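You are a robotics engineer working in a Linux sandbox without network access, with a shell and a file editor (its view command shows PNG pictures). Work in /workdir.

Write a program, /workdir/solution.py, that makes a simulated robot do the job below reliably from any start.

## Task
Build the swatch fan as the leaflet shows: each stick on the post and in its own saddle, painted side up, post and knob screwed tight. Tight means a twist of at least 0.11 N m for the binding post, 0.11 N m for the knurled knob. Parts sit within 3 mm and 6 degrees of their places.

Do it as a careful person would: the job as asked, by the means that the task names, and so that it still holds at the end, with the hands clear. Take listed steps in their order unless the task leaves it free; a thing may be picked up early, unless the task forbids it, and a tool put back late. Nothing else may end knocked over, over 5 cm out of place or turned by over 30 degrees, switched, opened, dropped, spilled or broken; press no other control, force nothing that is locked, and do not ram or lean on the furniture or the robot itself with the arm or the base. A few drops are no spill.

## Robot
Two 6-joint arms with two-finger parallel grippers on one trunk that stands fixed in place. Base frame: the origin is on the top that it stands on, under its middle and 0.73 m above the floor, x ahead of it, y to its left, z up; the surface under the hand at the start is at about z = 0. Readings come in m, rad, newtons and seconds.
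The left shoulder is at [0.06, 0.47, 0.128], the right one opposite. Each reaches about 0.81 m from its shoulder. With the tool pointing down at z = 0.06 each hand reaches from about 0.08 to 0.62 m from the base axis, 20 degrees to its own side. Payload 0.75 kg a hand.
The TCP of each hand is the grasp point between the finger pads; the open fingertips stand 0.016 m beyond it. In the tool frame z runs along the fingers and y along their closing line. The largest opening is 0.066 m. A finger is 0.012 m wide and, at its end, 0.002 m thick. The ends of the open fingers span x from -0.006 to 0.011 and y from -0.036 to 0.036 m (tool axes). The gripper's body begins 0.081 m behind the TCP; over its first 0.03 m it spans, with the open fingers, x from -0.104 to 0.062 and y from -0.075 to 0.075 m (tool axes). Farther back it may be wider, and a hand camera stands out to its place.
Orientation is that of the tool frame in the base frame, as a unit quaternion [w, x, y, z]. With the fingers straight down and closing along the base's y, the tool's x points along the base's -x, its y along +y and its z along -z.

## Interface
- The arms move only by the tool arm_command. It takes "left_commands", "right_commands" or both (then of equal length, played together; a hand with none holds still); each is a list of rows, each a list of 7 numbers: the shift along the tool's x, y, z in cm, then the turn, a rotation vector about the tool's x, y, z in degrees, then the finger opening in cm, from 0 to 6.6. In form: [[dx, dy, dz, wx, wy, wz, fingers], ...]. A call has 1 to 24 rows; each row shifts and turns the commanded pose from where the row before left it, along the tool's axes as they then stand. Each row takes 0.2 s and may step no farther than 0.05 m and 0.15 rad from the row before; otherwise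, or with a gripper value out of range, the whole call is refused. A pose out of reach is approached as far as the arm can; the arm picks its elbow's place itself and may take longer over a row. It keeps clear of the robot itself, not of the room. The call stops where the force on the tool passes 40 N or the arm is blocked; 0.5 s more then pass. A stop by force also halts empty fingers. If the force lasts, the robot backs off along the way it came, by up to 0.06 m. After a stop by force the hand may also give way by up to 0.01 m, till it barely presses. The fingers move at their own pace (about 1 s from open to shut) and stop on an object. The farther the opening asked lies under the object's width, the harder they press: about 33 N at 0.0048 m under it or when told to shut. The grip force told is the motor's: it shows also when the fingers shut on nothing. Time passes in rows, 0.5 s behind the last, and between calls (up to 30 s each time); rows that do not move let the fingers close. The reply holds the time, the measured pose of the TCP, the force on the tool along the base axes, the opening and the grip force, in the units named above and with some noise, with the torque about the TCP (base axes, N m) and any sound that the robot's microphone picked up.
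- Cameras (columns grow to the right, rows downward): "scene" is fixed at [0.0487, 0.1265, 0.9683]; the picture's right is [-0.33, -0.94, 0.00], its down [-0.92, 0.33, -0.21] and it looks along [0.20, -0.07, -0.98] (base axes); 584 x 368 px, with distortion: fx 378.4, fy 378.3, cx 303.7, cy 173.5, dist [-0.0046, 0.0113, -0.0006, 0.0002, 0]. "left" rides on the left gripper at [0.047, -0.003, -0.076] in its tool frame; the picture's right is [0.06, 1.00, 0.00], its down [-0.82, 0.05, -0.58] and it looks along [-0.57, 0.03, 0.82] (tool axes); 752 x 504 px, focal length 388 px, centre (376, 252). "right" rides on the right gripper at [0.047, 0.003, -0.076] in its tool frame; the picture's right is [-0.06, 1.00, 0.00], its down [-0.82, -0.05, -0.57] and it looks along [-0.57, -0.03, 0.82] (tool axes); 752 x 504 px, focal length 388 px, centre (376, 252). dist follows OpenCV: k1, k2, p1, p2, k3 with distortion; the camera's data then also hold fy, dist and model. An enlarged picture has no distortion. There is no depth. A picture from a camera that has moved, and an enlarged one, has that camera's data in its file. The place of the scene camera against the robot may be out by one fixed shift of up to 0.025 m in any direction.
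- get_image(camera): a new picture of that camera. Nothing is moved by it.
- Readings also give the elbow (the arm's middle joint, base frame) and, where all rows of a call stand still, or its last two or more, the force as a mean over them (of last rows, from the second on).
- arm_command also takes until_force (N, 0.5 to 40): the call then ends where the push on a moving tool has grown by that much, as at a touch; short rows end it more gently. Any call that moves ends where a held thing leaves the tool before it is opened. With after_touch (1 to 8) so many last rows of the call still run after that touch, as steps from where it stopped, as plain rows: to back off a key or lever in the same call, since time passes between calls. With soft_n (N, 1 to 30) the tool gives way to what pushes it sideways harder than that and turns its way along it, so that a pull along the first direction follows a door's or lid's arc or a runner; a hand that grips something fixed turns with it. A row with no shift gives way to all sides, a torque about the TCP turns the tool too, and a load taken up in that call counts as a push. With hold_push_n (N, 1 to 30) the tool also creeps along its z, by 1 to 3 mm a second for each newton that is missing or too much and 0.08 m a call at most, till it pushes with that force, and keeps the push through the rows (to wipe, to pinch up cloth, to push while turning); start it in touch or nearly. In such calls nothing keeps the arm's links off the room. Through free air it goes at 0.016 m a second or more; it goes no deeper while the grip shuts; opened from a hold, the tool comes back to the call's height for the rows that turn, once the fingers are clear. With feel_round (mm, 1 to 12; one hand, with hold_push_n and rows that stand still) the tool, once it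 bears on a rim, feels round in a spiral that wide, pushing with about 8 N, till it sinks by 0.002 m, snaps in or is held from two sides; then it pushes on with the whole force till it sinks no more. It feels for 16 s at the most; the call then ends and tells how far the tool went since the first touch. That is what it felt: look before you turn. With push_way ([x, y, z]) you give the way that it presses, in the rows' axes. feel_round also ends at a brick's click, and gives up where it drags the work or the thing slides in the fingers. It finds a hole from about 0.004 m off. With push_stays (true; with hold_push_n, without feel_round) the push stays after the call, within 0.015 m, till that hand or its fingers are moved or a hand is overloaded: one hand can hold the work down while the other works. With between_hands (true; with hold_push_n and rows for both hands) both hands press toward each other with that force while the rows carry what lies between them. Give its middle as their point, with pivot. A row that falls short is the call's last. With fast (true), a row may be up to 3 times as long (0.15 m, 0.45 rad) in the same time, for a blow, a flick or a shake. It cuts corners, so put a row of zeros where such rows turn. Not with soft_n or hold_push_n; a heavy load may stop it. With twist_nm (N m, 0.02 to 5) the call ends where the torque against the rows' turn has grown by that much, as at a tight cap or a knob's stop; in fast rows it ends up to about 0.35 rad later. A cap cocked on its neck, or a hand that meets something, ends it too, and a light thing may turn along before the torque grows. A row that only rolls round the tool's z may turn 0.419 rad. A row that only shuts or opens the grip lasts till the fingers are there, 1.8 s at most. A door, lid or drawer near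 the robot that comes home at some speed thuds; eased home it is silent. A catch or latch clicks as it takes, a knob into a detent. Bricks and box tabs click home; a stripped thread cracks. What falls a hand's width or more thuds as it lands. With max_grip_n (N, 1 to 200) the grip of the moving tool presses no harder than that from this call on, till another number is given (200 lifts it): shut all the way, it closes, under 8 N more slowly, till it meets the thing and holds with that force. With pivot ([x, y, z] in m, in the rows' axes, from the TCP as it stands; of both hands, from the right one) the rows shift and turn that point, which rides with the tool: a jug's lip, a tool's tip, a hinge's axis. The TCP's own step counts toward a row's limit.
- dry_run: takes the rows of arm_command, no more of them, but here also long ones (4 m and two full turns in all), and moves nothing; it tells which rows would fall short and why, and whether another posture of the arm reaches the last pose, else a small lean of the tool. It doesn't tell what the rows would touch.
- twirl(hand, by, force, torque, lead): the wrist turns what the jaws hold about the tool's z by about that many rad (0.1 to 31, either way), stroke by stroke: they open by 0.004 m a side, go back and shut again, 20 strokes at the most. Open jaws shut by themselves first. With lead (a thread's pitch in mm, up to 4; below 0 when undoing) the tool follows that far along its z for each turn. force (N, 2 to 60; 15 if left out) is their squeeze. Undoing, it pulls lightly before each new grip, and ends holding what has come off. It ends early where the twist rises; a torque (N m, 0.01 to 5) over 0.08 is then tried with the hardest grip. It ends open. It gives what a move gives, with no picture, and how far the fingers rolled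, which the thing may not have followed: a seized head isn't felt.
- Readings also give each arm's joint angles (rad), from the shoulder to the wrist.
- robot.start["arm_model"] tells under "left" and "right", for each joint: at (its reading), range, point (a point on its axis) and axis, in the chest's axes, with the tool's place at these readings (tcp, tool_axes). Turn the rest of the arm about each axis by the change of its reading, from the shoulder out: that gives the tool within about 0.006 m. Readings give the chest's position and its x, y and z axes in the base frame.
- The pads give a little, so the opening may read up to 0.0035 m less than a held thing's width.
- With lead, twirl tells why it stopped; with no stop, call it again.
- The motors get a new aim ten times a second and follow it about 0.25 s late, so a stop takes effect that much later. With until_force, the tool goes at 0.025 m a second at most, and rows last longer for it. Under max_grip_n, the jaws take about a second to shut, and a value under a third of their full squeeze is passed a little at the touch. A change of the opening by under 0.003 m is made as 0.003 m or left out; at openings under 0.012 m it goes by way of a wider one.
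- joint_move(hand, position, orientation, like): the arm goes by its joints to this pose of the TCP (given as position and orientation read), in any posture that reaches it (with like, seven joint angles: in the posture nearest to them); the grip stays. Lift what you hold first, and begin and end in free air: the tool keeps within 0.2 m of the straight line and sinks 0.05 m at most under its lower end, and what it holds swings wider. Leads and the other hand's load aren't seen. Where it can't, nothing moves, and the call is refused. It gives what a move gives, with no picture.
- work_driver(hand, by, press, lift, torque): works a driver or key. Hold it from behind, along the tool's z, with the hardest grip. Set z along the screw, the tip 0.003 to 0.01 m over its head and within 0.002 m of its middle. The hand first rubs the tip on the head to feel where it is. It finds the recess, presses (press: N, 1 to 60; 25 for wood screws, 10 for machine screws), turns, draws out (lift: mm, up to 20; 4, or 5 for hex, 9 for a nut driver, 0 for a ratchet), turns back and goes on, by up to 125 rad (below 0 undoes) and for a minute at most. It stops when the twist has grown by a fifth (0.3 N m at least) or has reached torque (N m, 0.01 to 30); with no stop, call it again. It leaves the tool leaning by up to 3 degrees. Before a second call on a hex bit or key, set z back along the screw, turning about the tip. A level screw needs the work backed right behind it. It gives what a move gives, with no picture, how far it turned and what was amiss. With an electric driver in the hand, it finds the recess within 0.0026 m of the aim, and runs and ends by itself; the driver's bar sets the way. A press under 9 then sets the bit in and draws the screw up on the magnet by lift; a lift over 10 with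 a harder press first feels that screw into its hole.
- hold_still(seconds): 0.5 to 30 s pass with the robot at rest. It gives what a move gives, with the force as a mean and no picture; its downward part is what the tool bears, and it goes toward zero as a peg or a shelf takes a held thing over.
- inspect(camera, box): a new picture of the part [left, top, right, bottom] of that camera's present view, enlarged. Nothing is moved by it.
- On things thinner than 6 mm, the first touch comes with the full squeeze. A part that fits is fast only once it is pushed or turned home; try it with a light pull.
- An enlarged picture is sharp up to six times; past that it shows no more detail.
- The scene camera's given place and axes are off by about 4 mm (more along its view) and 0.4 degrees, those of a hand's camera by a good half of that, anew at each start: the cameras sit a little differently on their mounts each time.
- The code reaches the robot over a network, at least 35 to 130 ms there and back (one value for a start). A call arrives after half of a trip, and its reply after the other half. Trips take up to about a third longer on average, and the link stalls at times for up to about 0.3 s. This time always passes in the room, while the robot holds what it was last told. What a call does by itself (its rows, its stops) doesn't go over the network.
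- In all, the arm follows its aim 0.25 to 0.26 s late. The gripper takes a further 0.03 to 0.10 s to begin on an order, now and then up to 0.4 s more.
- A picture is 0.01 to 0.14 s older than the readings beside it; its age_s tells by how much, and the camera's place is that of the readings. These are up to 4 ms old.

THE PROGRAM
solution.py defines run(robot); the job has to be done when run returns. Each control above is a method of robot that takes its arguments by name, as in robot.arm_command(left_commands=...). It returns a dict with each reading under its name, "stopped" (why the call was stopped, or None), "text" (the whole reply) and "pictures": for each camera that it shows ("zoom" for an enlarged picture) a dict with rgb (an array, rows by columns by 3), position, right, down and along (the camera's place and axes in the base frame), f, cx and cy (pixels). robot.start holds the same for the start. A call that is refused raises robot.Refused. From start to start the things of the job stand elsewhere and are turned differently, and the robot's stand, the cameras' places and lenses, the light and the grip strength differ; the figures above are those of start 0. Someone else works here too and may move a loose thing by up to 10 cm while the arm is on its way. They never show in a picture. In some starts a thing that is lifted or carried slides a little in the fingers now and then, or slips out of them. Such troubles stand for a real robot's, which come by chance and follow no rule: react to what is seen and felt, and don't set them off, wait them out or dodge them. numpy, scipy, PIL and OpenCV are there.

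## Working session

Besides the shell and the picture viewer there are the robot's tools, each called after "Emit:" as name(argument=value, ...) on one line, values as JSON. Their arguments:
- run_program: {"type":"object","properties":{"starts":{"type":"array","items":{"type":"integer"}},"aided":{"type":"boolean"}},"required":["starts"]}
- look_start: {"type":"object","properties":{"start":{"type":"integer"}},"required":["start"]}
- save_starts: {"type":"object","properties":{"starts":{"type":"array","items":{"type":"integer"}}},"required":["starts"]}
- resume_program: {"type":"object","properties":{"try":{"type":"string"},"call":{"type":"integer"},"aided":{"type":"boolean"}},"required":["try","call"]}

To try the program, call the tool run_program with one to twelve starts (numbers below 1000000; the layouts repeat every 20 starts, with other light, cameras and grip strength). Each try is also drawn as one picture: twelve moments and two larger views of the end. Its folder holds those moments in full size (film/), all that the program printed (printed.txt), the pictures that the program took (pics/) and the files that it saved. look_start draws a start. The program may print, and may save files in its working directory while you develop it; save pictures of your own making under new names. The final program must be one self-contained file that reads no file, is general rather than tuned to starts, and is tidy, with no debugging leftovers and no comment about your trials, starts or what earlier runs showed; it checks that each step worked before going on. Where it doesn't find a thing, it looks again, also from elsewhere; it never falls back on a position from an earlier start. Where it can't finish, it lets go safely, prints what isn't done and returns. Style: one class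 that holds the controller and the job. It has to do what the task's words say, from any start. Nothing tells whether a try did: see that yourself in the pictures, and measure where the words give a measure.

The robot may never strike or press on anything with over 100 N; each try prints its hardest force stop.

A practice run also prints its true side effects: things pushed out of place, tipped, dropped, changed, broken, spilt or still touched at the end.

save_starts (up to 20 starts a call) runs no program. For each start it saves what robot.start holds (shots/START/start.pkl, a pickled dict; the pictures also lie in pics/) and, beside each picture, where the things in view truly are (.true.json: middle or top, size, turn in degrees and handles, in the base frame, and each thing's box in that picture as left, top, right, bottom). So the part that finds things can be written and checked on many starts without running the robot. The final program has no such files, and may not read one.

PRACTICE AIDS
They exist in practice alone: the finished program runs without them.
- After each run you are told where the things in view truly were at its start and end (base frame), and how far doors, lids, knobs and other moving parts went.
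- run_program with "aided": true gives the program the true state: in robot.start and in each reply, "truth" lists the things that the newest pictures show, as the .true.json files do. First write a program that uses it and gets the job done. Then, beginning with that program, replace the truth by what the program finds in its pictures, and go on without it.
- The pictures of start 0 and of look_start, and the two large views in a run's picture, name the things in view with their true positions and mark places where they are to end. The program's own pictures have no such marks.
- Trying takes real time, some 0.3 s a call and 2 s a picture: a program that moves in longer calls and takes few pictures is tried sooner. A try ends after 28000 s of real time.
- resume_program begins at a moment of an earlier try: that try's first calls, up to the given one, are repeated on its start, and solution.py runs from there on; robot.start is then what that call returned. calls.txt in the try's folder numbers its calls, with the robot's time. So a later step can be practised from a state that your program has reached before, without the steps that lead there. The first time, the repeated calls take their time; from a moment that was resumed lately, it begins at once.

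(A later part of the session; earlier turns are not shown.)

```bash
cd /workdir; ls; ls dev; cat dev/mk.sh; wc -l dev/p*.py dev/harness.py dev/full.py; cat dev/full.py dev/harness.py
```

```text
dev
pics
runs
shots
solution.py
start0
tmp
cl.py
core.py
db.pkl
dl.py
e1.py
e10.py
e11.py
e12.py
e2.py
e3.py
e4.py
e5.py
e6.py
e7.py
e8.py
e9.py
full.py
harness.py
ins.pkl
mk.sh
o.sh
p1_geom.py
p1b_shapes.py
p2_vis.py
p2b_find.py
p3_arm.py
p4_job.py
p5_build.py
p5_old.py
p5_v2.py
posts.pkl
scan.pkl
sf.py
sh.py
sight.pkl
st.py
sticks.pkl
t1.py
t10.py
t11.py
t12.py
t13.py
t14.py
t15.py
t16.py
t17.py
t18.py
t19.py
t2.py
t20.py
t21.py
t22.py
t23.py
t24.py
t25.py
t26.py
t27.py
t28.py
t29.py
t3.py
t30.py
t31.py
t32.py
t33.py
t34.py
t35.py
t36.py
t37.py
t37b.py
t38.py
t4.py
t5.py
t6.py
t7.py
t8.py
t9.py
tr.py
tx.py
#!/bin/bash
cd /workdir/dev; cat p1_geom.py p1b_shapes.py p2_vis.py p2b_find.py p3_arm.py p4_job.py p5_build.py harness.py > core.py
(cat core.py; if [ -n "$2" ]; then python st.py $2 $3; else echo "STATE = None"; fi; cat $1) > ../solution.py; python -c "compile(open('/workdir/solution.py').read(),'s','exec')"
   137 dev/p1_geom.py
   100 dev/p1b_shapes.py
   264 dev/p2_vis.py
   109 dev/p2b_find.py
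   104 dev/p3_arm.py
   302 dev/p4_job.py
   517 dev/p5_build.py
   395 dev/p5_old.py
   459 dev/p5_v2.py
    66 dev/harness.py
     5 dev/full.py
  2458 total
def body(job, rec):
    if STATE is not None: job.jaws(job.arms[0], job.arms[0].jaws)
    builtins.print('undone', job.build())
    for arm in job.arms: job.park(arm)
def run(robot): harness(robot, body, STATE)


# ======================= development harness =======================
import pickle, time, base64, zlib, traceback, builtins
np.set_printoptions(precision=2, suppress=True, linewidth=200)
class Rec:
    def __init__(s, robot):
        s.r = robot; s.start = robot.start; s.Refused = robot.Refused; s.log = []; s.tag = ''; s.truth = {}; s.job = None; s.n = 0
        s.last = robot.start; s.lines = []
    def __getattr__(s, name):
        def call(**k):
            r = getattr(s.r, name)(**k); s.n += 1
            e = {a: b for a, b in r.items() if a != 'pictures'}
            e['pictures'] = {c: dict(p, rgb=None, png=cv2.imencode('.png', p['rgb'])[1]) for c, p in r.get('pictures', {}).items()}
            if 'left_position' in r: s.last = r
            st = {a.name: dict(q=a.q, aim=a.aim, opening=a.opening, faults=a.faults, mount=a.mount) for a in s.job.arms} if s.job else None
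            s.log.append(dict(name=name, args=k, reply=e, tag=s.tag, state=st, n=s.n))
            return r
        return call
    def save(s, **extra):
        st = {a: b for a, b in s.start.items()}
        pickle.dump(dict(start=st, log=s.log, **extra), open('log.pkl', 'wb'))
        open('out.txt', 'w').write('\n'.join(s.lines))
REC = None
U6 = np.repeat([MM, DEG], 3)
def print(*a):
    if REC is None: return builtins.print(*a)
    REC.lines.append(f'[{REC.n}] ' + ' '.join(str(x) for x in a))
def state_of(job):
    st = {k: v for k, v in vars(job).items() if k not in ('robot', 'survey', 'sightings')}
    for k in ('carried', 'mounted'):
        if st.get(k): st[k] = SimpleNamespace(**{**vars(st[k]), 'shape': 'lying' if st[k].shape is LYING_POST else st[k].name})
    if 'loose' in st: st['loose'] = {n: SimpleNamespace(T=p.T, shape='lying' if p.shape is LYING_POST else n) for n, p in st['loose'].items()}
    return st
def job_from(st, robot=None):
    job = SwatchFan.__new__(SwatchFan); vars(job).update(st); job.robot = robot
    for a in job.arms: a.spin = np.sign(a.axes[5] @ a.tool[:3, 2])
    job.loose = {n: SimpleNamespace(T=p.T, shape=LYING_POST if p.shape == 'lying' else FAN[n][0]) for n, p in job.loose.items()}
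    job.must_survey = st.get('must_survey', False)
    for k in ('carried', 'mounted'):
        p = st.get(k); setattr(job, k, p)
        if p: p.shape = LYING_POST if isinstance(p.shape, str) and p.shape == 'lying' else FAN[p.name][0]
    return job
def mark(name):
    REC.marks[name] = (getattr(REC.job, 'calls0', 0) + REC.n, pickle.dumps(dict(state_of(REC.job), calls0=getattr(REC.job, 'calls0', 0) + REC.n)))
def harness(robot, body, state=None):
    global REC
    REC = rec = Rec(robot); t = time.process_time(); rec.marks = {}
    if state is None: job = SwatchFan(rec)
    else:
        job = job_from(pickle.loads(zlib.decompress(base64.b64decode(state))), rec)
    rec.job = job
    try: body(job, rec)
    except Exception: builtins.print(traceback.format_exc()[-80:]); print(traceback.format_exc())
    finally:
        builtins.print('built', len(job.built), [l[:70] for l in rec.lines if '] Setback: ' in l], 'calls', rec.n, 'cpu', round(time.process_time() - t))
        rec.save(state=state_of(job), marks=rec.marks)
def zoom(job, arm, X, half):
    hand = true_pose(arm, arm.q); v = SimpleNamespace(camera=hand @ arm.mount, focal=387.9, centre=np.array([376, 252.]))
    u, w = project(v, X); hv = half * 504 / 752; u = np.clip(u, half, 752 - half); w = np.clip(w, hv, 504 - hv)
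    p = job.robot.inspect(camera=arm.name, box=[int(u - half), int(w - hv), int(u + half), int(w + hv)])['pictures']['zoom']
    return job.view_of(arm, p, arm.q, arm.opening)
def aim_at(arm, X, yaw, lean, dist, row=0.0, roll=0):
    T = hand_pose((0, 0, 0), yaw * DEG, lean * DEG) @ pose(turn=(roll * DEG, 0, 0)); C = T @ arm.mount
    s = C[:3, :3] @ (0, row, 1); T[:3, 3] += np.array(X) - C[:3, 3] - s / norm(s) * dist
    return T
```

```bash
cd /workdir/dev; cat p1_geom.py p1b_shapes.py
```

```text
from contextlib import suppress
from types import SimpleNamespace

import cv2
import numpy as np
from scipy.optimize import least_squares, linear_sum_assignment
from scipy.spatial import ConvexHull, cKDTree
from scipy.spatial.transform import Rotation

MM = 1e-3
DEG = np.pi / 180
OPEN = 66 * MM
JAW_ROOM = 14 * MM              # the fingers open this much wider than a part
STRAIGHTEST_ELBOW = 33 * DEG
STRAIGHTEST_WRIST = 12 * DEG
CLEAR_HEIGHT = 0.125            # the tool crosses the table no lower than this
HOVER = 50 * MM                 # a part is looked at from this far above its grip
GOOD_PLAN = 20                  # a plan of less merit is weighed against moving the part first
STROKE_END = 2.6                # the wrist's angle at either end of a screwing stroke
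LEAD = 1.1 * MM                 # the threads' advance in one turn
TIGHT = 0.18                    # the twist in N m at which screwing ends,
JUST_TIGHT = 0.135              # and the one that will do if the fingers slip before that
ATTEMPTS = 6                    # a step is given up after so many setbacks

Setback = RuntimeError          # a step did not work; the robot has to let go, look round and try again


# ------------------------------------------------------------------ poses (4 x 4 matrices)

def pose(place=(0, 0, 0), turn=(0, 0, 0)):
    """The pose with this place and this rotation vector."""
    T = np.eye(4)
    T[:3, :3] = cv2.Rodrigues(np.array(turn, float))[0]
    T[:3, 3] = place
    return T


def at(x=0.0, y=0.0, z=0.0, yaw=0.0):
    return pose((x, y, z), (0, 0, yaw))


def pitched(angle):
    return pose(turn=(0, angle, 0))


def from_axes(place, axes):
    T = pose(place)
    T[:3, :3] = Rotation.from_matrix(np.array(axes, float).T).as_matrix()
    return T


def inverse(T):
    out = np.eye(4)
    out[:3, :3] = T[:3, :3].T
    out[:3, 3] = -T[:3, 3] @ T[:3, :3]
    return out


def apply(T, points):
    return np.asarray(points) @ T[:3, :3].T + T[:3, 3]


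def nudged(T, step):
    """T shifted and turned along its own axes."""
    return T @ pose(step[:3], step[3:])


def local_step(A, B):
    """The shift and turn along A's axes that lead from A to B."""
    D = inverse(A) @ B
    sine = np.array([D[2, 1] - D[1, 2], D[0, 2] - D[2, 0], D[1, 0] - D[0, 1]]) / 2
    angle = np.arctan2(norm(sine), (np.trace(D) - 2) / 2)
    return np.r_[D[:3, 3], sine * angle / max(norm(sine), 1e-12)]


def base_step(A, B):
    """The shift and turn along the base's axes that lead from A to B."""
    return (local_step(A, B).reshape(2, 3) @ A[:3, :3].T).ravel()


def yaw_of(T):
    return np.arctan2(T[1, 0], T[0, 0])


def wrapped(angle):
    return (angle + np.pi) % (2 * np.pi) - np.pi


def norm(v):
    return np.linalg.norm(v, axis=-1)


def cross(a, b):
    return a[..., [1, 2, 0]] * b[..., [2, 0, 1]] - a[..., [2, 0, 1]] * b[..., [1, 2, 0]]


FINGERS_DOWN = pitched(np.pi)


def hand_pose(place, yaw, lean=0.0):
    """Fingers down, the camera looking towards yaw; with lean the fingers point that way too."""
    return at(*place, yaw) @ pitched(-lean) @ FINGERS_DOWN


# ------------------------------------------------------------------ shapes (lists of convex solids)

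def solid(corners):
    """The convex hull of these corners (mm), with its faces and the two faces at each edge."""
    corners = np.array(corners, float) * MM
    hull = ConvexHull(corners)
    planes = hull.equations
    edges = np.array([[*np.delete(triangle, k), face, other]
                      for face, (triangle, others) in enumerate(zip(hull.simplices, hull.neighbors))
                      for k, other in enumerate(others)
                      if other > face and planes[face, :3] @ planes[other, :3] < 0.9999])
    sides = planes[edges[:, 2:]]
    distinct = np.unique(np.round(planes, 5) + 0.0, axis=0, return_index=True)[1]
    return SimpleNamespace(ends=corners[edges[:, :2]], sides=sides, planes=planes[distinct],
                           sharp=(sides[:, 0, :3] * sides[:, 1, :3]).sum(1) < 0.9, frame=np.eye(4))


def placed(shape, T):
    return [SimpleNamespace(**{**vars(part), "frame": T @ part.frame}) for part in shape]


def prism(outline, low, high):
    return solid([(x, y, z) for z in (low, high) for x, y in outline])


def circle(radius, count=24):
    angles = np.arange(count) * 2 * np.pi / count
    return radius * np.c_[np.cos(angles), np.sin(angles)]


def turned(*profile):
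    """A round solid from its (radius, height) pairs."""
    return solid([(x, y, z) for radius, z in profile for x, y in circle(radius)])


PLATE_TOP, STUD_TOP, POST_LEDGE, POST_TOP, REST_TOP = MM * np.array([12, 20, 71, 80, 15])
SADDLES = [at(z=(24 + 3.1 * k) * MM, yaw=(77 - 14 * k) * DEG) for k in range(12)]


def stand_shape():
    """A half-round plate with the stud at the origin and twelve forked saddles round its rim."""
    rim = [(x, y) for x, y in circle(87.8, 72) if x > -1]
    shape = [prism(rim + [(-27.8, 87.8), (-27.8, -87.8)], 0, 12), turned((3, 12), (3, 18.5), (2, 20))]
    for saddle in SADDLES:
        parts = [prism([(r, t) for r in (74.6, 82.5) for t in (-8.85, 8.85)], 12 - saddle[2, 3] / MM, 0)]
        cheek = (6.2, 0), (6.2, 3.2), (8.5, 6.1), (8.85, 6.1), (8.85, 0)
        parts += [solid([(r, side * t, z) for r in (74.6, 82.5) for t, z in cheek]) for side in (-1, 1)]
        shape += placed(parts, saddle)
    return shape


def stick_shape():
    """The ring's hole is at the origin, the underside at z = 0 and the nail along x."""
    oval = np.sign(circle(1)) * abs(circle(1)) ** np.where(circle(1)[:, :1] > 0, 0.73, 0.54) * (19, 8.6)
    layers = (109, 1, 1.6), (109, 0.94, 3.7), (104, 0.5, 5.2)
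    nail = solid([(middle + x * size, y * size, z) for middle, size, z in layers for x, y in oval])
    nail.sharp[:] = False
    seam = prism([(x, y) for x in (4.6, 9.5) for y in (-5.4, 5.4)], 2, 3.3)
    seam.ends, seam.sides, seam.sharp = seam.ends[:0], seam.sides[:0], seam.sharp[:0]
    return [turned((8.1, 0), (8.1, 3)), turned((3.74, 3), (3.74, 3.02)), seam, nail,
            prism([(x, y) for x in (6, 91.5) for y in (-5.66, 5.66)], 0, 3)]


STAND, STICK = stand_shape(), stick_shape()
POST = [turned((11.5, 0), (12.5, 1), (12.5, 11), (11.5, 12)), turned((3, 12), (3, 61)),
        turned((2.9, 61), (2.9, 66.7), (1.8, 68))]
COLLAR = [turned((11.1, 0), (11.1, 9)), turned((3.7, 9), (3.7, 9.02))]
KNOB = [turned((12.15, 0), (13.15, 1), (13.15, 13), (12.15, 14))]
LYING = at(z=14.2 * MM) @ pitched(99.8 * DEG)       # the post on its side, its tip towards x
LYING_POST = placed(POST, LYING)
FINGERTIP = pose((2.5 * MM, 0, 15.6 * MM))

# A finger's visible edges and its whole outline, in the tool frame, with the jaws shut.
FINGER_EDGES = MM * np.array([[(14.39, 12.12, -10.48), (9.36, 0.14, 15.44)],
                              [(5.8, -0.05, 15.7), (-1.5, -0.17, 15.41)],
                              [(-1.38, -0.05, 14.39), (-15.55, 3.89, -24.93)]])
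FINGER_OUTLINE = MM * np.array([(18, 60, -30), (17.4, 18, -23.6), (8.5, 0.3, 15.7), (-2.4, -0.2, 15.4),
                                (-20.9, 5.5, -41.2), (-20, 60, -40)])


def lowest_corner(T):
    """How high the lowest corner of the fingertips is, with the tool at T."""
    return apply(T, MM * np.array([(-1.5, 0, 15.5), (8.5, 0, 15.6)]))[:, 2].min()


def both_fingers(points, opening):
    return [(points + [0, opening / 2, 0]) * [1, side, 1] for side in (-1, 1)]

# The nails in the leaflet's order, lowest first: how light, how red and how blue each is beside its stick.
NAILS = {"red": (-0.54, 0.7, 0.01), "orange": (-0.26, 0.43, -0.31), "yellow": (-0.28, 0.07, -0.69),
         "green": (-0.34, -0.5, -0.32), "teal": (-0.41, -0.66, 0.06), "blue": (-0.32, -0.2, 0.51),
         "purple": (-0.39, 0.31, 0.59), "pink": (-0.1, 0.39, 0.27), "brown": (-0.58, 0.4, -0.19),
         "grey": (-0.13, -0.13, 0.14), "white": (0.0, -0.02, 0.05), "black": (-0.77, -0.04, 0.13)}

# Every part in the order of building: its shape and its place on the stand.
FAN = {"post": (POST, at(z=PLATE_TOP)),
       **{name: (STICK, SADDLES[k] @ at(z=-0.1 * k * MM) @ pitched(-0.1 * k / 78)) for k, name in enumerate(NAILS)},
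       "collar": (COLLAR, at(z=60 * MM)), "knob": (KNOB, at(z=POST_LEDGE))}
SCREWS = "post", "knob"
NAIL_POINTS = MM * np.array([(x, y, 4.5) for x in range(98, 123, 3) for y in range(-4, 5, 2)])


# ------------------------------------------------------------------ grips (poses of the tool in a part's frame)

def pinch(x, lean, height, yaw=0.0):
    """The grip with the fingertips at x and their lowest corner at this height."""
    T = hand_pose((x, 0, 0), yaw, lean) @ inverse(FINGERTIP)
    return at(z=height - lowest_corner(T)) @ T


SCREW_GRIP = pinch(-2 * MM, 0, 2 * MM)


def round_grips(leans):
    return [(abs(lean) / 5, pinch(0, lean * DEG, 1.5 * MM)) for lean in leans]


def stick_grips(on_rest, places=(0,)):
    """Grips across a stick, so many mm from its hole; on its rest the fingertips can go below it."""
    return [(abs(lean) / 5 + yaw + x / 15, pinch(x * MM, lean * DEG, (-3.5 - abs(lean) / 24 if on_rest else 0.2) * MM, yaw))
            for x in places for yaw in (0, np.pi) for lean in (0, 12, -12, 24, -24)]


def width_in(shape, grip):
    """How wide a part of this shape is where the grip holds it."""
    if shape is STICK:
        return MM * (16.2 if (grip @ FINGERTIP)[0, 3] < 10 * MM else 11.3)
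    return MM * (6 if shape is LYING_POST else 22 if shape is COLLAR else 25)


def all_turns(shape, T):
    """The poses that are as good as T for a part of this shape."""
    return [T] if shape is STICK or shape is LYING_POST else [T @ at(yaw=yaw * DEG) for yaw in range(0, 360, 20)]
```

```bash
cd /workdir/dev; cat p4_job.py
```

```text
class SwatchFan:
    """Controls both arms and builds the fan."""

    def __init__(self, robot):
        self.robot = robot
        self.arms = [make_arm(name, robot.start) for name in ("left", "right")]
        self.stand = None
        self.loose, self.built = {}, []
        self.carried = self.mounted = None
        self.must_survey = False
        self.marks, self.clutter = np.zeros((0, 2)), np.zeros((0, 2))
        self.chance = np.random.default_rng(0)
        self.note(robot.start)

    # -------------------------------------------------------------- readings and moves

    def note(self, reply):
        """Take in a reply's readings; the fine reading of the pose sharpens those of the joints."""
        for arm in self.arms:
            q = np.array(reply[arm.name + "_joint angles"])[JOINTS]
            w, x, y, z = reply[arm.name + "_orientation"]
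            read = pose(reply[arm.name + "_position"], Rotation.from_quat([x, y, z, w]).as_rotvec())
            T, jacobian, _ = chain(arm, q)
            weighted = jacobian.T * np.repeat([36, 1], 3)
            arm.q = q + np.linalg.solve(weighted @ jacobian + np.eye(6), weighted @ base_step(T, read))
            arm.hand = true_pose(arm, arm.q)
            arm.opening, arm.twist = reply[arm.name + "_opening"], reply[arm.name + "_ft_torque"][2]
        return reply

    def send(self, arm, rows, **options):
        """Play the rows; tells why the robot stopped short of their end, or None."""
        for first in range(0, len(rows), 24):
            reply = self.note(self.robot.arm_command(**{arm.name + "_commands": rows[first:first + 24]}, **options))
            if any(w in reply['text'].split('truth')[0] for w in ('thud', 'crack', 'click', 'sound', 'heard')): print('  SOUND', [l for l in reply['text'].split('\n') if not l.startswith(('left', 'right', 'time', 'chest', 'truth'))])  #D
            if "out of reach" in reply["text"]:
                print([l for l in reply['text'].split('\n') if 'out of reach' in l])  #D
                self.reset_aim(arm)
                raise Setback(f"the {arm.name} arm fell short")
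            if reply["stopped"]:
                arm.aim = arm.q
                self.reset_aim(arm)
                print('  stop:', reply["stopped"][:75], reply[arm.name + "_ft_force"], reply[arm.name + "_ft_torque"])  #D
                if not {"until_force", "twist_nm"} & set(options) or "left the tool" in reply["stopped"]:
                    raise Setback(reply["stopped"])
                return reply["stopped"]
        return None

    @staticmethod
    def aim_for(arm, q, way=0):
        """The joint aim that brings the arm to rest at q when its joints come from this way."""
        torque = chain(arm, q)[2]
        return q + (FRICTION + LOAD_FRICTION * abs(torque)) * way - SOFTNESS * torque

    def reset_aim(self, arm, q=None):
        """Tell the robot outright what it should aim at, so that rows start from a known pose."""
        aim = self.aim_for(arm, arm.q if q is None else q)
        T = chain(arm, aim)[0]
        x, y, z, w = Rotation.from_matrix(T[:3, :3]).as_quat().tolist()
        with suppress(self.robot.Refused):
            self.note(self.robot.joint_move(hand=arm.name, position=T[:3, 3].tolist(), orientation=[w, x, y, z],
                                            like=np.insert(aim, 2, 0).tolist()))
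            arm.aim = aim

    def drive(self, arm, postures, pace=0.04, **options):
        """Move the joints through these postures, making up for their friction and sag.

        A slow move first takes up the joints' slack, so that they all set off together."""
        ways = np.clip(np.diff([arm.q, *postures], axis=0) / 0.002, -1, 1)
        aims = [self.aim_for(arm, q, way) for q, way in zip(postures, ways)]
        taut = self.aim_for(arm, arm.q, ways[0]) if pace < 0.015 and not options else arm.aim
        rows = rows_between(arm, [arm.aim, taut], 0.04) * (taut is not arm.aim) + rows_between(arm, [taut, *aims], pace)
        arm.aim = aims[-1]
        return self.send(arm, rows, **options)

    def line(self, arm, T, pace=0.02, **options):
        """Move the tool to T along a straight line."""
        step, start = base_step(arm.hand, T), arm.hand
        count = int(max(norm(step[:3]) / 0.01, norm(step[3:]) / 0.1)) + 1
        postures = [arm.q]
        for share in np.arange(1, count + 1) / count:
            between = pose(start[:3, 3] + share * step[:3], share * step[3:]) @ pose(-start[:3, 3]) @ start
            postures.append(posture_for(arm, between, postures[-1]))
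            if postures[-1] is None:
                raise Setback(f"the {arm.name} arm cannot reach along a line")
        return self.drive(arm, postures[1:], pace, **options)

    def travel(self, arm, goal):
        """Go to this posture with the tool on a straight line, turning it as the joints allow."""
        start, end = arm.hand[:3, 3], true_pose(arm, goal)[:3, 3]
        count = int(norm(end - start) / 0.1 + abs(goal - arm.q).max() / 0.8) + 1
        postures = []
        for share in np.arange(1, count) / count:
            q = arm.q + share * (goal - arm.q)
            T = true_pose(arm, q)
            T[:3, 3] = start + share * (end - start)
            straightened = posture_for(arm, T, q)
            postures.append(q if straightened is None or abs(straightened - q).max() > 1 else straightened)
        return self.drive(arm, postures + [goal])

    @staticmethod
    def above(arm, q, height=CLEAR_HEIGHT):
        """The posture that has the tool as at q but up at this height, drawn in if it is out of reach there."""
        T = true_pose(arm, q)
        T[2, 3] = max(T[2, 3], height)
        inwards = np.r_[arm.points[0, :2] - T[:2, 3], 0]
        postures = (posture_for(arm, pose(share * inwards) @ T, q) for share in np.arange(0, 0.3, 0.02))
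        return next((posture for posture in postures if posture is not None), q)

    def rise(self, arm):
        if arm.hand[2, 3] < CLEAR_HEIGHT - 0.01:
            self.travel(arm, self.above(arm, arm.q))

    def go(self, arm, T):
        """Bring the tool to T from above, with the other arm out of the way."""
        goal = posture_for(arm, T)
        if goal is None:
            raise Setback(f"the {arm.name} arm cannot reach the place")
        self.park(self.arms[arm is self.arms[0]])
        self.rise(arm)
        self.travel(arm, self.above(arm, goal))
        if T[2, 3] < CLEAR_HEIGHT:
            self.travel(arm, goal)
        if norm(arm.hand[:3, 3] - T[:3, 3]) > 0.025:
            raise Setback(f"the {arm.name} arm fell short")
        self.reset_aim(arm)

    def settle(self, arm, T, within=0.6 * MM):
        """Correct the tool's pose in small moves till it rests at T, asking a little less each time."""
        for tolerance in within * (1 + np.arange(10) / 8):
            miss = base_step(arm.hand, T)
            if norm(miss * (1, 1, 0.6, 0.05, 0.05, 0.05)) < tolerance:
                return
            self.line(arm, T)
            arm.aim = arm.aim - 0.3 * np.linalg.solve(chain(arm, arm.q)[1], base_step(arm.hand, T))

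    def touch_down(self, arm, T, force=9):
        """Go down towards T till something stops the tool; tells how far above T that was."""
        for _ in range(4):
            before = arm.hand[2, 3]
            if not self.line(arm, T, pace=0.002, until_force=force):
                break
            if before - arm.hand[2, 3] < 0.7 * MM:
                break
        return arm.hand[2, 3] - T[2, 3]

    def roll(self, arm, goal, step, lead=0.0, **options):
        """Turn the tool about its own axis till the wrist is at this angle, advancing by lead in each turn."""
        angle = goal - arm.spin * arm.aim[5]
        count, advance = int(abs(angle) / step) + 1, lead * angle / (2 * np.pi)
        T, jacobian, _ = chain(arm, arm.aim)
        arm.aim = arm.aim + np.linalg.solve(jacobian, np.r_[advance * T[:3, 2], angle * T[:3, 2]])
        if options: print('  roll', round(angle, 2), 'from', round(arm.q[5], 2))  #D
        return self.send(arm, [[0, 0, advance * 100 / count, 0, 0, angle / count / DEG, arm.jaws * 100]] * count, **options)

    def jaws(self, arm, opening):
        arm.jaws = min(opening, OPEN)
        self.send(arm, [[0] * 6 + [arm.jaws * 100]])

    def look(self, arm):
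        picture = self.robot.get_image(camera=arm.name)["pictures"][arm.name]
        return self.view_of(arm, picture, arm.q, arm.opening)

    @staticmethod
    def view_of(arm, picture, q, opening):
        hand = true_pose(arm, q)
        view = make_view(picture, hand @ arm.mount, [apply(hand, o) for o in both_fingers(FINGER_OUTLINE, opening)])
        view.source = picture, q, opening
        return view

    def park(self, arm):
        home = hand_pose((0.25, 0.42 * arm.side, 0.3), 0)
        if norm(arm.hand[:3, 3] - home[:3, 3]) > 0.03:
            self.rise(arm)
            with suppress(Setback):
                self.travel(arm, posture_for(arm, home))
            if norm(arm.hand[:3, 3] - home[:3, 3]) > 0.03:
                self.reset_aim(arm, posture_for(arm, home))
            if norm(arm.hand[:3, 3] - home[:3, 3]) > 0.03:
                raise Setback(f"the {arm.name} arm cannot get out of the way")

    # -------------------------------------------------------------- calibration

    def survey_poses(self, arm):
        """Postures high over the table from which the hand's camera sees it all, a little different each time."""
        shift = self.chance.uniform(-0.03, 0.03, 2) * self.must_survey
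        plan = [(0.25, 0.16, -90), (0.2, 0.3, -90), (0.28, 0.04, -90), (0.16, 0.2, 0), (0.3, 0.24, 0),
                (0.2, 0.2, -150), (0.2, 0.14, 60), (0.22, 0.29, 150)]
        poses = [hand_pose((x + shift[0], (y + shift[1]) * arm.side, 0.3), yaw * DEG * arm.side, -20 * DEG) for x, y, yaw in plan]
        return [q for q in (posture_for(arm, T) for T in poses) if q is not None]

    def survey_with(self, arm):
        """This hand's pictures of the whole table."""
        self.park(self.arms[arm is self.arms[0]])
        self.rise(arm)
        views = []
        for q in self.survey_poses(arm):
            self.travel(arm, q)
            views.append(self.look(arm))
        return views

    def find_mount(self, arm, views):
        """Find where the camera really sits on the hand, from the fingers' edges in its pictures."""
        found = []
        for picture, _, opening in (view.source for view in views):
            edges = along_lines(np.concatenate(both_fingers(FINGER_EDGES, opening)), 0.7 * MM)
            view = make_view(picture, np.eye(4), [])
            fit = fit_edges(view, inverse(arm.mount), edges, inverse(arm.mount), [2.5 * MM] * 3 + [0.15 * DEG] * 3,
                            (12, 8, 5, 3, 2, 1.5, 1, 0.7))
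            found.append(local_step(arm.mount, inverse(fit.T)))
        arm.mount = nudged(arm.mount, np.median(found, 0))

    def learn_faults(self, sightings):
        """Fit both arms' faults and the stand's place to where the cameras have seen the stand."""
        size = len(FAULT_SIZES)

        def misses(x):
            out = [x[:-3]]
            for arm, q, seen in sightings:
                faults = FAULT_SIZES * x[:size] if arm is self.arms[0] else FAULT_SIZES * x[size:-3]
                miss = local_step(at(x[-3], x[-2], 0, x[-1]), true_pose(arm, q, faults) @ arm.mount @ seen)
                miss = miss / np.repeat([0.5 * MM, 0.15 * DEG], 3) / max(1, norm(seen[:3, 3]) / 0.2) ** 1.5
                out.append(miss / (1 + miss @ miss / 50) ** 0.25)
            return np.concatenate(out)

        guess = np.r_[np.concatenate([arm.faults / FAULT_SIZES for arm in self.arms]),
                      self.stand[:2, 3], yaw_of(self.stand)]
        x = least_squares(misses, guess, x_scale=np.r_[np.ones(2 * size), 0.01, 0.01, 0.02], ftol=1e-3, max_nfev=12).x
        self.stand = at(x[-3], x[-2], 0, x[-1])
        for arm, faults in zip(self.arms, np.split(x[:-3], 2)):
            arm.faults = FAULT_SIZES * faults
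            arm.hand = true_pose(arm, arm.q)

    def stand_poses(self, arm, count=9):
        """Postures, as unlike each other as can be, from which the camera looks at the stand."""
        middle = apply(self.stand, (0.03, 0, 0.02))
        choice = []
        for yaw, height, lean, roll in np.random.default_rng(0).uniform((-125, 0.13, -20, -12), (125, 0.19, 28, 12), (150, 4)):
            T = hand_pose((0, 0, height), yaw * DEG, lean * DEG) @ pose(turn=(roll * DEG, 0, 0))
            camera = T @ arm.mount
            sight = camera[:3, :3] @ (0, 0.08, 1)
            T[:3, 3] += middle - camera[:3, 3] - sight * (middle[2] - camera[2, 3]) / sight[2]
            hand = apply(T, [(0, 0, 0), (0, 0, -0.2)])
            if norm(hand[:, :2]).min() > 0.16 and hand[:, 0].max() < middle[0] + 0.06 and norm(T[:3, 3] - middle) < 0.26:
                choice.append(posture_for(arm, T))
        choice = np.array([q for q in choice if q is not None]).reshape(-1, 6)
        chosen = [arm.q]
        for _ in range(min(count, len(choice))):
            unlike = norm((choice[:, None] - chosen) * [1, 1, 1, 2, 1, 0.6]).min(1)
            chosen.append(choice[unlike.argmax()])
        return sorted(chosen[1:], key=lambda q: q[5])

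    def sight_stand(self, arm, q):
        """Look at the stand from this posture; gives the fit."""
        self.travel(arm, q)
        view = self.look(arm)
        fit = hunt_stand(view, self.stand)
        print(arm.name, round(fit.score, 2), fit.count, (local_step(self.stand, fit.T) / np.repeat([MM, DEG], 3)).round(1))  #D
        fit.seen = inverse(view.camera) @ fit.T
        return fit

    def first_sighting(self, arm, views):
        """Search the views for the stand; gives the posture, and the stand's pose as the camera saw it."""
        for view in (self.view_of(arm, *view.source) for view in views):
            rough = [fit_shape(view, STAND, T, [30 * MM] * 3 + [10 * DEG] * 3, 20 * MM, level=False)
                     for T in scan(table_map([view], PLATE_TOP, 4 * MM), STAND[:1], np.arange(0, 360, 6) * DEG, 4)]
            fit = hunt_stand(view, best(rough).T) if rough else None
            print('first', arm.name, [round(r.score, 2) for r in rough], fit.score, fit.count)  #D
            if fit and fit.score > 0.45 and fit.count > 150:
                if self.stand is None:
                    self.stand = at(*fit.T[:2, 3], 0, yaw_of(fit.T))
                return view.source[1], inverse(view.camera) @ fit.T
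        raise Setback("the stand is nowhere to be seen")

    def calibrate(self):
        """Survey the table, find the stand, and learn from it how far the arms' readings are out."""
        self.stand = None
        for arm in self.arms:
            arm.faults = np.zeros(len(FAULT_SIZES))
            self.reset_aim(arm)
            self.park(arm)
        sightings, survey = [], []
        for arm in self.arms:
            views = self.survey_with(arm)
            self.find_mount(arm, views)
            survey += [(arm, view.source) for view in views]
            sightings.append((arm, *self.first_sighting(arm, views)))
            self.learn_faults(sightings)
            for q in self.stand_poses(arm):
                fit = self.sight_stand(arm, q)
                if fit.score > 0.45:
                    sightings.append((arm, arm.q, fit.seen))
                    self.learn_faults(sightings)
            self.travel(arm, self.survey_poses(arm)[0])
            self.park(arm)
            if sum(sighting[0] is arm for sighting in sightings) < 5:
                raise Setback(f"the {arm.name} camera has lost sight of the stand")
        fit = self.sight_stand(*sightings[1][:2])
        if fit.score < 0.45 or norm(local_step(self.stand, fit.T)[:3]) > 8 * MM:
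            raise Setback("the stand has been moved")
        self.take_stock([self.view_of(arm, *source) for arm, source in survey])
```

```bash
cd /workdir/dev; sed -n 1,270p p5_build.py
```

```text
    # -------------------------------------------------------------- what is where

    def fan_shape(self):
        """The stand with all that has been built on it."""
        return STAND + [solid for name in self.built for solid in placed(*FAN[name])]

    def columns(self, without=None, later=False):
        """Upright cylinders (x, y, top, radius) round the robot's feet, the fan and the other loose parts.

        With later, they stand as they will when the turn of the part that is left out has come."""
        columns = [(0, 0, 1, 0.048), (*self.stand[:2, 3], STUD_TOP, 0.003), (*apply(self.stand, (0.02, 0, 0))[:2], PLATE_TOP, 0.05)]
        columns += [(*arm.points[0, :2], *size) for arm in self.arms for size in ((0.05, 0.115), (0.25, 0.07))]
        columns += [(*apply(self.stand @ saddle, (0.078, 0, 0.007)), 0.01) for saddle in SADDLES]
        parts = {name: (part.shape, part.T) for name, part in self.loose.items() if name != without}
        for name in list(FAN)[:list(FAN).index(without)] if later else self.built:
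            parts[name] = FAN[name][0], self.stand @ FAN[name][1]
        return np.vstack([columns, *(columns_round(shape, T) for shape, T in parts.values())])

    def find_stand(self, views):
        """Check that the stand is where it was, and search for it if it is not."""
        sight = confirm(views, self.fan_shape(), self.stand, 8 * MM)
        if sight.score < 0.45:
            guesses = scan(table_map(views, PLATE_TOP, 4 * MM), STAND[:1], np.arange(0, 360, 6) * DEG, 8)
            sight = max([sight] + [confirm(views, self.fan_shape(), T, 15 * MM) for T in guesses], key=lambda s: s.score)
        if sight.score > 0.4 and norm(local_step(self.stand, sight.T) * (1, 1, 0, 0, 0, 0.1)) > 4 * MM:
            self.stand = at(*sight.T[:2, 3], 0, yaw_of(sight.T))

    def find_loose_parts(self, plan, views):
        """Search for the loose parts, then try where they last lay, then wherever a stick may have fallen."""
        def missing(names):
            return [name for name in names if name not in self.built and name not in self.loose]

        def add_sticks(height, taken=None):
            known = [self.stand @ FAN[name][1] for name in self.built if name in NAILS]
            known += [part.T for part in self.loose.values() if part.shape is STICK]
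            if missing(NAILS):
                self.loose.update(find_sticks(views, missing(NAILS), height, known, taken))

        before, self.loose = self.loose, {}
        add_sticks(REST_TOP, self.columns()[:, :3])
        self.loose.update(find_small_parts(plan, views, missing(FAN), self.columns()[:, :3]))
        for name in missing(before):
            sight = confirm(views, before[name].shape, before[name].T, 6 * MM)
            if sight.score > 0.4:
                self.loose[name] = sight
        for height in (0, 15, 8, 25, 40, 55):
            add_sticks(height * MM)

    def take_stock(self, views):
        """Find the stand, the parts that are still loose, and whatever else takes up room on the table."""
        self.find_stand(views)
        plan = table_map(views, 11 * MM, 2 * MM)
        self.find_loose_parts(plan, views)
        self.must_survey = False
        known = self.columns()
        self.marks = plan.points[::2, ::2, :2][plan.odd[::2, ::2] > 0.2]
        crowded = plan.points[::6, ::6, :2][cv2.GaussianBlur(plan.odd, (0, 0), 5)[::6, ::6] > 0.2]
        self.clutter = crowded[(norm(crowded[:, None] - known[:, :2]) - known[:, 3]).min(1) > 28 * MM]
        for part in self.loose.values():  #D
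            part.views = []  #D
        print('stock', {n: (p.T[:3, 3] * 1e3).round().tolist() + [round(yaw_of(p.T) / DEG), round(float(p.score), 2)] for n, p in self.loose.items()})  #D

    def survey_if_need_be(self):
        if self.must_survey:
            self.take_stock([view for arm in self.arms for view in self.survey_with(arm)])

    # -------------------------------------------------------------- choosing how to move a part

    def merit(self, arm, T, opening, columns):
        """How well the arm can work at T and just above it: up to 20, and minus infinity if it cannot."""
        if gap(T[:3, 3], self.stand[:3, 3]) < 0.02:
            columns = columns[norm(columns[:, :2] - self.stand[:2, 3]) > 0.07]
        room = room_for_hand(T, opening, columns)
        q = posture_for(arm, T) if room > 0 else None
        raised = None if q is None else posture_for(arm, at(z=HOVER) @ T, q)
        if raised is None:
            return -np.inf
        if len(self.clutter):
            room = min(room, 0.02 + room_for_hand(T, opening, np.c_[self.clutter, np.tile((0.12, 0), (len(self.clutter), 1))]))
        ease = np.array([raised[2] - STRAIGHTEST_ELBOW, q[4] - STRAIGHTEST_WRIST, *np.minimum(q - arm.limits[:, 0], arm.limits[:, 1] - q)])
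        return min(room / MM, 20) - np.maximum(12 - ease / DEG, 0).sum() - 0.5 * abs(q[5]) - self.chance.uniform(0, 1)

    def best_of(self, arm, poses, grip, opening, columns):
        merits = [self.merit(arm, T @ grip, opening, columns) for T in poses]
        return max(merits), poses[np.argmax(merits)]

    def plan(self, name, grips, places, later=False):
        """The best arm, grip and place for moving a loose part; the merit is that of both ends together."""
        part, columns = self.loose[name], self.columns(name, later)
        plan = SimpleNamespace(merit=-np.inf, name=name, shape=part.shape)
        for arm in self.arms if places else []:
            for drawback, grip in grips:
                width = width_in(part.shape, grip)
                taking, source = self.best_of(arm, all_turns(part.shape, part.T), grip, width + JAW_ROOM, columns)
                if taking + 20 - drawback > plan.merit:
                    putting, place = self.best_of(arm, places, grip, width + JAW_ROOM, columns)
                    if taking + putting - drawback > plan.merit:
                        vars(plan).update(merit=taking + putting - drawback, arm=arm, grip=grip, source=source, place=place,
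                                          width=width, opening=width + JAW_ROOM)
        print('plan', name, plan.merit > -np.inf and (plan.arm.name, round(plan.merit, 1), 'lean', round(np.arctan2(plan.grip[0, 2], -plan.grip[2, 2]) / DEG), 'place', (plan.place[:3, 3] * 1e3).round(), round(yaw_of(plan.place @ plan.grip @ FINGERS_DOWN) / DEG), 'from', round(yaw_of(plan.source @ plan.grip @ FINGERS_DOWN) / DEG)))  #D
        return plan

    def next_step(self, name, shape, T):
        """The grips (each with its drawback) and the places for the step that this part needs next."""
        if shape is LYING_POST:
            return ([(0, pinch(45 * MM, -35 * DEG, 0.8 * MM)), (3, pinch(45 * MM, -28 * DEG, 0.8 * MM))],
                    [at(z=1 * MM) @ spot @ pitched(6 * DEG) @ inverse(LYING) for spot in self.handy_places(name, POST)])
        seat = self.stand @ FAN[name][1]
        if shape is STICK:
            seat[2, 3] = max(seat[2, 3] + 5 * MM, 45 * MM)
            return stick_grips(on_rest=abs(T[2, 3] - REST_TOP) < 5 * MM), [seat]
        return round_grips((0, 15, 30)) if shape is COLLAR else [(0, SCREW_GRIP)], all_turns(shape, seat)

    def free_places(self, name, shape, count=10):
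        """Poses on the bare table, near the stand and well apart, in which a part of this shape has room."""
        columns = np.vstack([self.columns(name), self.columns(name, later=True)])
        x, y = np.meshgrid(np.arange(0.06, 0.5, 0.005), np.arange(-0.4, 0.4, 0.005), indexing="ij")
        grid = np.dstack([x, y])
        room = np.minimum(cKDTree(self.marks).query(grid)[0], (norm(grid[:, :, None] - columns[:, :2]) - columns[:, 3]).min(2))
        room = np.pad(room[1:-1, 1:-1], 1)
        half = 64 * MM if shape is STICK else 34 * MM if shape is LYING_POST else 0
        yaws = np.arange(0, 360, 20 if half else 360) * DEG
        axes = np.linspace(-half, half, 13)[:, None, None] * np.c_[np.cos(yaws), np.sin(yaws)]
        cells = np.clip(np.round((grid[:, :, None, None] + axes - grid[0, 0]) / 0.005).astype(int), 0, np.subtract(x.shape, 1))
        room = room[cells[..., 0], cells[..., 1]].min(2)
        fits = room > (18 if shape is STICK else 26) * MM
        liking = np.minimum(room.max(2), 0.045) - norm(grid - self.stand[:2, 3]) / 10
        spots, places = [], []
        for cell in sorted(map(tuple, np.argwhere(fits.any(2))), key=lambda cell: -liking[cell]):
            if len(spots) < count and all(norm(grid[cell] - spot) > 0.045 for spot in spots):
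                spots.append(grid[cell])
                places += [at(*grid[cell], 0, yaw) @ at(-half) for yaw in yaws[fits[cell]]]
        return places

    def handy_places(self, name, shape):
        """Free places from which one of the arms could do the part's next step."""
        grips, places = self.next_step(name, shape, np.eye(4))
        columns, opening = self.columns(name, later=True), width_in(shape, grips[0][1]) + JAW_ROOM
        able = [(self.best_of(arm, places, grip, opening, columns)[0] - drawback, arm, grip)
                for arm in self.arms for drawback, grip in grips if places]
        able = sorted(able, key=lambda option: -option[0])[:3]
        return [T for place in self.free_places(name, shape)
                if any(putting + self.merit(arm, T @ grip, opening, columns) > GOOD_PLAN + 4
                       for putting, arm, grip in able if putting > 0 for T in all_turns(shape, place))
                for T in all_turns(shape, place)]

    def plan_relay(self, name):
        """Plan to put a part that neither arm can bring on from where it is in a handier place."""
        part = self.loose[name]
        if part.shape is LYING_POST:
            grips = [(abs(lean) / 10, pinch(38 * MM, lean * DEG, 0.8 * MM, yaw)) for lean in (0, -20, 20, -35, 35) for yaw in (0, np.pi)]
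        elif part.shape is STICK:
            grips = stick_grips(on_rest=False, places=(0, 30, 55, 75))
        else:
            grips = round_grips((0, 15, 30, 45))
        return self.plan(name, grips, self.handy_places(name, part.shape))

    # -------------------------------------------------------------- taking and putting down

    def locate(self, plan, T, off_by):
        """Look at the part that is expected at T, and give its pose."""
        view = self.look(plan.arm)
        turns = (0, -6, 6, -12, 12) if plan.shape is LYING_POST else (0,)
        fit = best(fit_shape(view, plan.shape, T @ at(yaw=turn * DEG), level(5 * MM, 4 * MM, 4 * DEG), off_by) for turn in turns)
        if plan.shape is STICK and fit.score < 0.58:
            tilted = best(fit_shape(view, STICK, T @ at(60 * MM) @ pitched(pitch * DEG) @ at(-60 * MM),
                                    [5 * MM] * 3 + [5 * DEG] * 3, off_by) for pitch in (-10, -5, 0, 5, 10))
            fit = tilted if tilted.score > fit.score + 0.05 else fit
        print(' locate', plan.name, round(fit.score, 2), fit.count, local_step(T, fit.T) / U6, fit.doubt[:3] / MM, 'z', round(fit.T[2, 3] / MM, 1))  #D
        REC.log[-1]['fits'] = [('lying' if plan.shape is LYING_POST else plan.name, fit.T)]  #D
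        if fit.score < (0.33 if plan.shape is LYING_POST else 0.4):
            raise Setback(f"the {plan.name} is not where it was")
        if plan.shape is STICK and in_sight(view, project(view, apply(fit.T, NAIL_POINTS))).all():
            unlike = dict(zip(NAILS, misfits(view, fit.T)))
            print('  colour', round(unlike[plan.name], 2), min(unlike, key=unlike.get), round(min(unlike.values()), 2))  #D
            if unlike[plan.name] > min(unlike.values()) + 0.2:
                raise Setback(f"another stick lies where the {plan.name} one was")
        return fit.T

    def take(self, plan):
        """Pick the part up as planned, and note in the plan where it lay and how it is held."""
        arm, T = plan.arm, plan.source
        self.go(arm, at(z=HOVER) @ T @ plan.grip)
        T = self.locate(plan, T, 12 * MM)
        self.line(arm, at(z=20 * MM) @ T @ plan.grip)
        T = self.locate(plan, T, 3 * MM)
        self.jaws(arm, plan.opening)
        if lowest_corner(T @ plan.grip) < 7 * MM:
            self.line(arm, at(z=7 * MM) @ T @ plan.grip)
            self.touch_down(arm, at(z=-9 * MM) @ T @ plan.grip)
            print(' table at', round(lowest_corner(arm.hand) * 1e3, 1), 'seen', round(T[2, 3] * 1e3, 1))  #D
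            T = at(z=lowest_corner(arm.hand) + max(lowest_corner(plan.grip), 0) - lowest_corner(T @ plan.grip)) @ T
        self.line(arm, T @ plan.grip, pace=0.01)
        self.settle(arm, T @ plan.grip, 1.0 * MM)
        self.jaws(arm, 0)
        print(' gripped', plan.name, arm.opening, local_step(T @ plan.grip, arm.hand) / U6)  #D
        self.check_grip(plan)
        askew = local_step(inverse(plan.grip), inverse(arm.hand) @ T) * (1, 0, 1, 0, 1, plan.shape is STICK)
        plan.source, plan.held, self.carried = T, nudged(inverse(plan.grip), askew), plan
        on_post = gap(T[:3, 3], self.stand[:3, 3]) < 6 * MM
        self.line(arm, at(z=POST_TOP + 5 * MM - T[2, 3] if on_post else 25 * MM) @ arm.hand, pace=0.003 if on_post else 0.01)

    @staticmethod
    def check_grip(plan):
        if not -4 * MM < plan.arm.opening - plan.width < 2 * MM:
            raise Setback(f"the {plan.name} is not between the fingers")

    def let_go(self, plan):
        self.jaws(plan.arm, plan.opening)
        self.line(plan.arm, at(z=HOVER / 2) @ plan.arm.hand)
        self.jaws(plan.arm, OPEN)

    def set_down(self, plan):
        """Put the held part on the table at the planned place and draw back; gives its pose."""
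        arm = plan.arm
        grip = plan.place @ inverse(plan.held)
        self.go(arm, at(z=15 * MM) @ grip)
        if arm.opening < 2 * MM:
            raise Setback(f"the {plan.name} has slipped out")
        self.touch_down(arm, at(z=-8 * MM) @ grip)
        print(' set down', base_step(grip, arm.hand) / U6)  #D
        rest, self.carried = arm.hand @ plan.held, None
        self.jaws(arm, plan.opening)
        if plan.name == "post":
            self.jaws(arm, 50 * MM)
        self.line(arm, at(z=0.02) @ arm.hand @ at(z=-0.03 if plan.name == "post" else 0))
        self.rise(arm)
        self.jaws(arm, OPEN)
        return rest

    # -------------------------------------------------------------- building

    def find_fan(self, view, guess, off_by, screens, turns=(0,)):
        """The stand's pose in the picture; where it fits badly, it may have been turned or pushed."""
        def attempt(turn, reach):
            return fit_shape(view, self.fan_shape(), guess @ at(yaw=turn * DEG), [4 * MM] * 3 + [0.4 * DEG] * 2 + [2 * DEG], reach, screens)

        fan = best(attempt(turn, off_by) for turn in turns)
        if fan.score < 0.4:
            fan = best([fan] + [attempt(turn, 15 * MM) for turn in range(-12, 13, 4)])
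        print('  fan', round(fan.score, 2), fan.count, local_step(guess, fan.T) / U6)  #D
        if fan.score < 0.3:
            raise Setback("the stand is not where it was")
        return fan.T

    def observe(self, plan, off_by=3 * MM):
        """Find both the held part and the fan in one picture; gives the part's offset from the line it is to go down."""
        self.check_grip(plan)
        view = self.look(plan.arm)
        part = fit_held(view, plan.shape, plan.arm.hand @ plan.held)
        slid = local_step(plan.arm.hand @ plan.held, part.T)  #D
        if part.score < 0.25:
            raise Setback(f"the {plan.name} has shifted in the fingers")
        plan.stand = self.find_fan(view, plan.stand, off_by, placed(plan.shape, part.T))
        plan.held = inverse(plan.arm.hand) @ part.T
        REC.log[-1]['fits'] = [(plan.name, part.T), (list(self.built), plan.stand)]  #D
        print(' sight', plan.name, round(part.score, 2), 'slid', slid / U6, 'rel', local_step(plan.stand @ at(z=STUD_TOP if plan.shape is POST else POST_TOP, yaw=yaw_of(plan.line)), part.T) / U6)  #D
        return local_step(plan.stand @ plan.line, part.T)

    @staticmethod
    def lined_up(plan, height):
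        """The tool's pose with the held part at this height on the line it is to go down."""
        return plan.stand @ at(z=height) @ plan.line @ inverse(plan.held)

    def ease_past(self, plan, edge, miss):
        """Get the held part past the edge at this height with light pushes, lifting it to aim anew if it catches."""
        arm, pushes, catches = plan.arm, 0, 0
        for _ in range(40):
            if norm(miss[:2]) < (1.3 if pushes else 0.8) * MM and miss[2] < edge + 7 * MM and pushes < 3:
```

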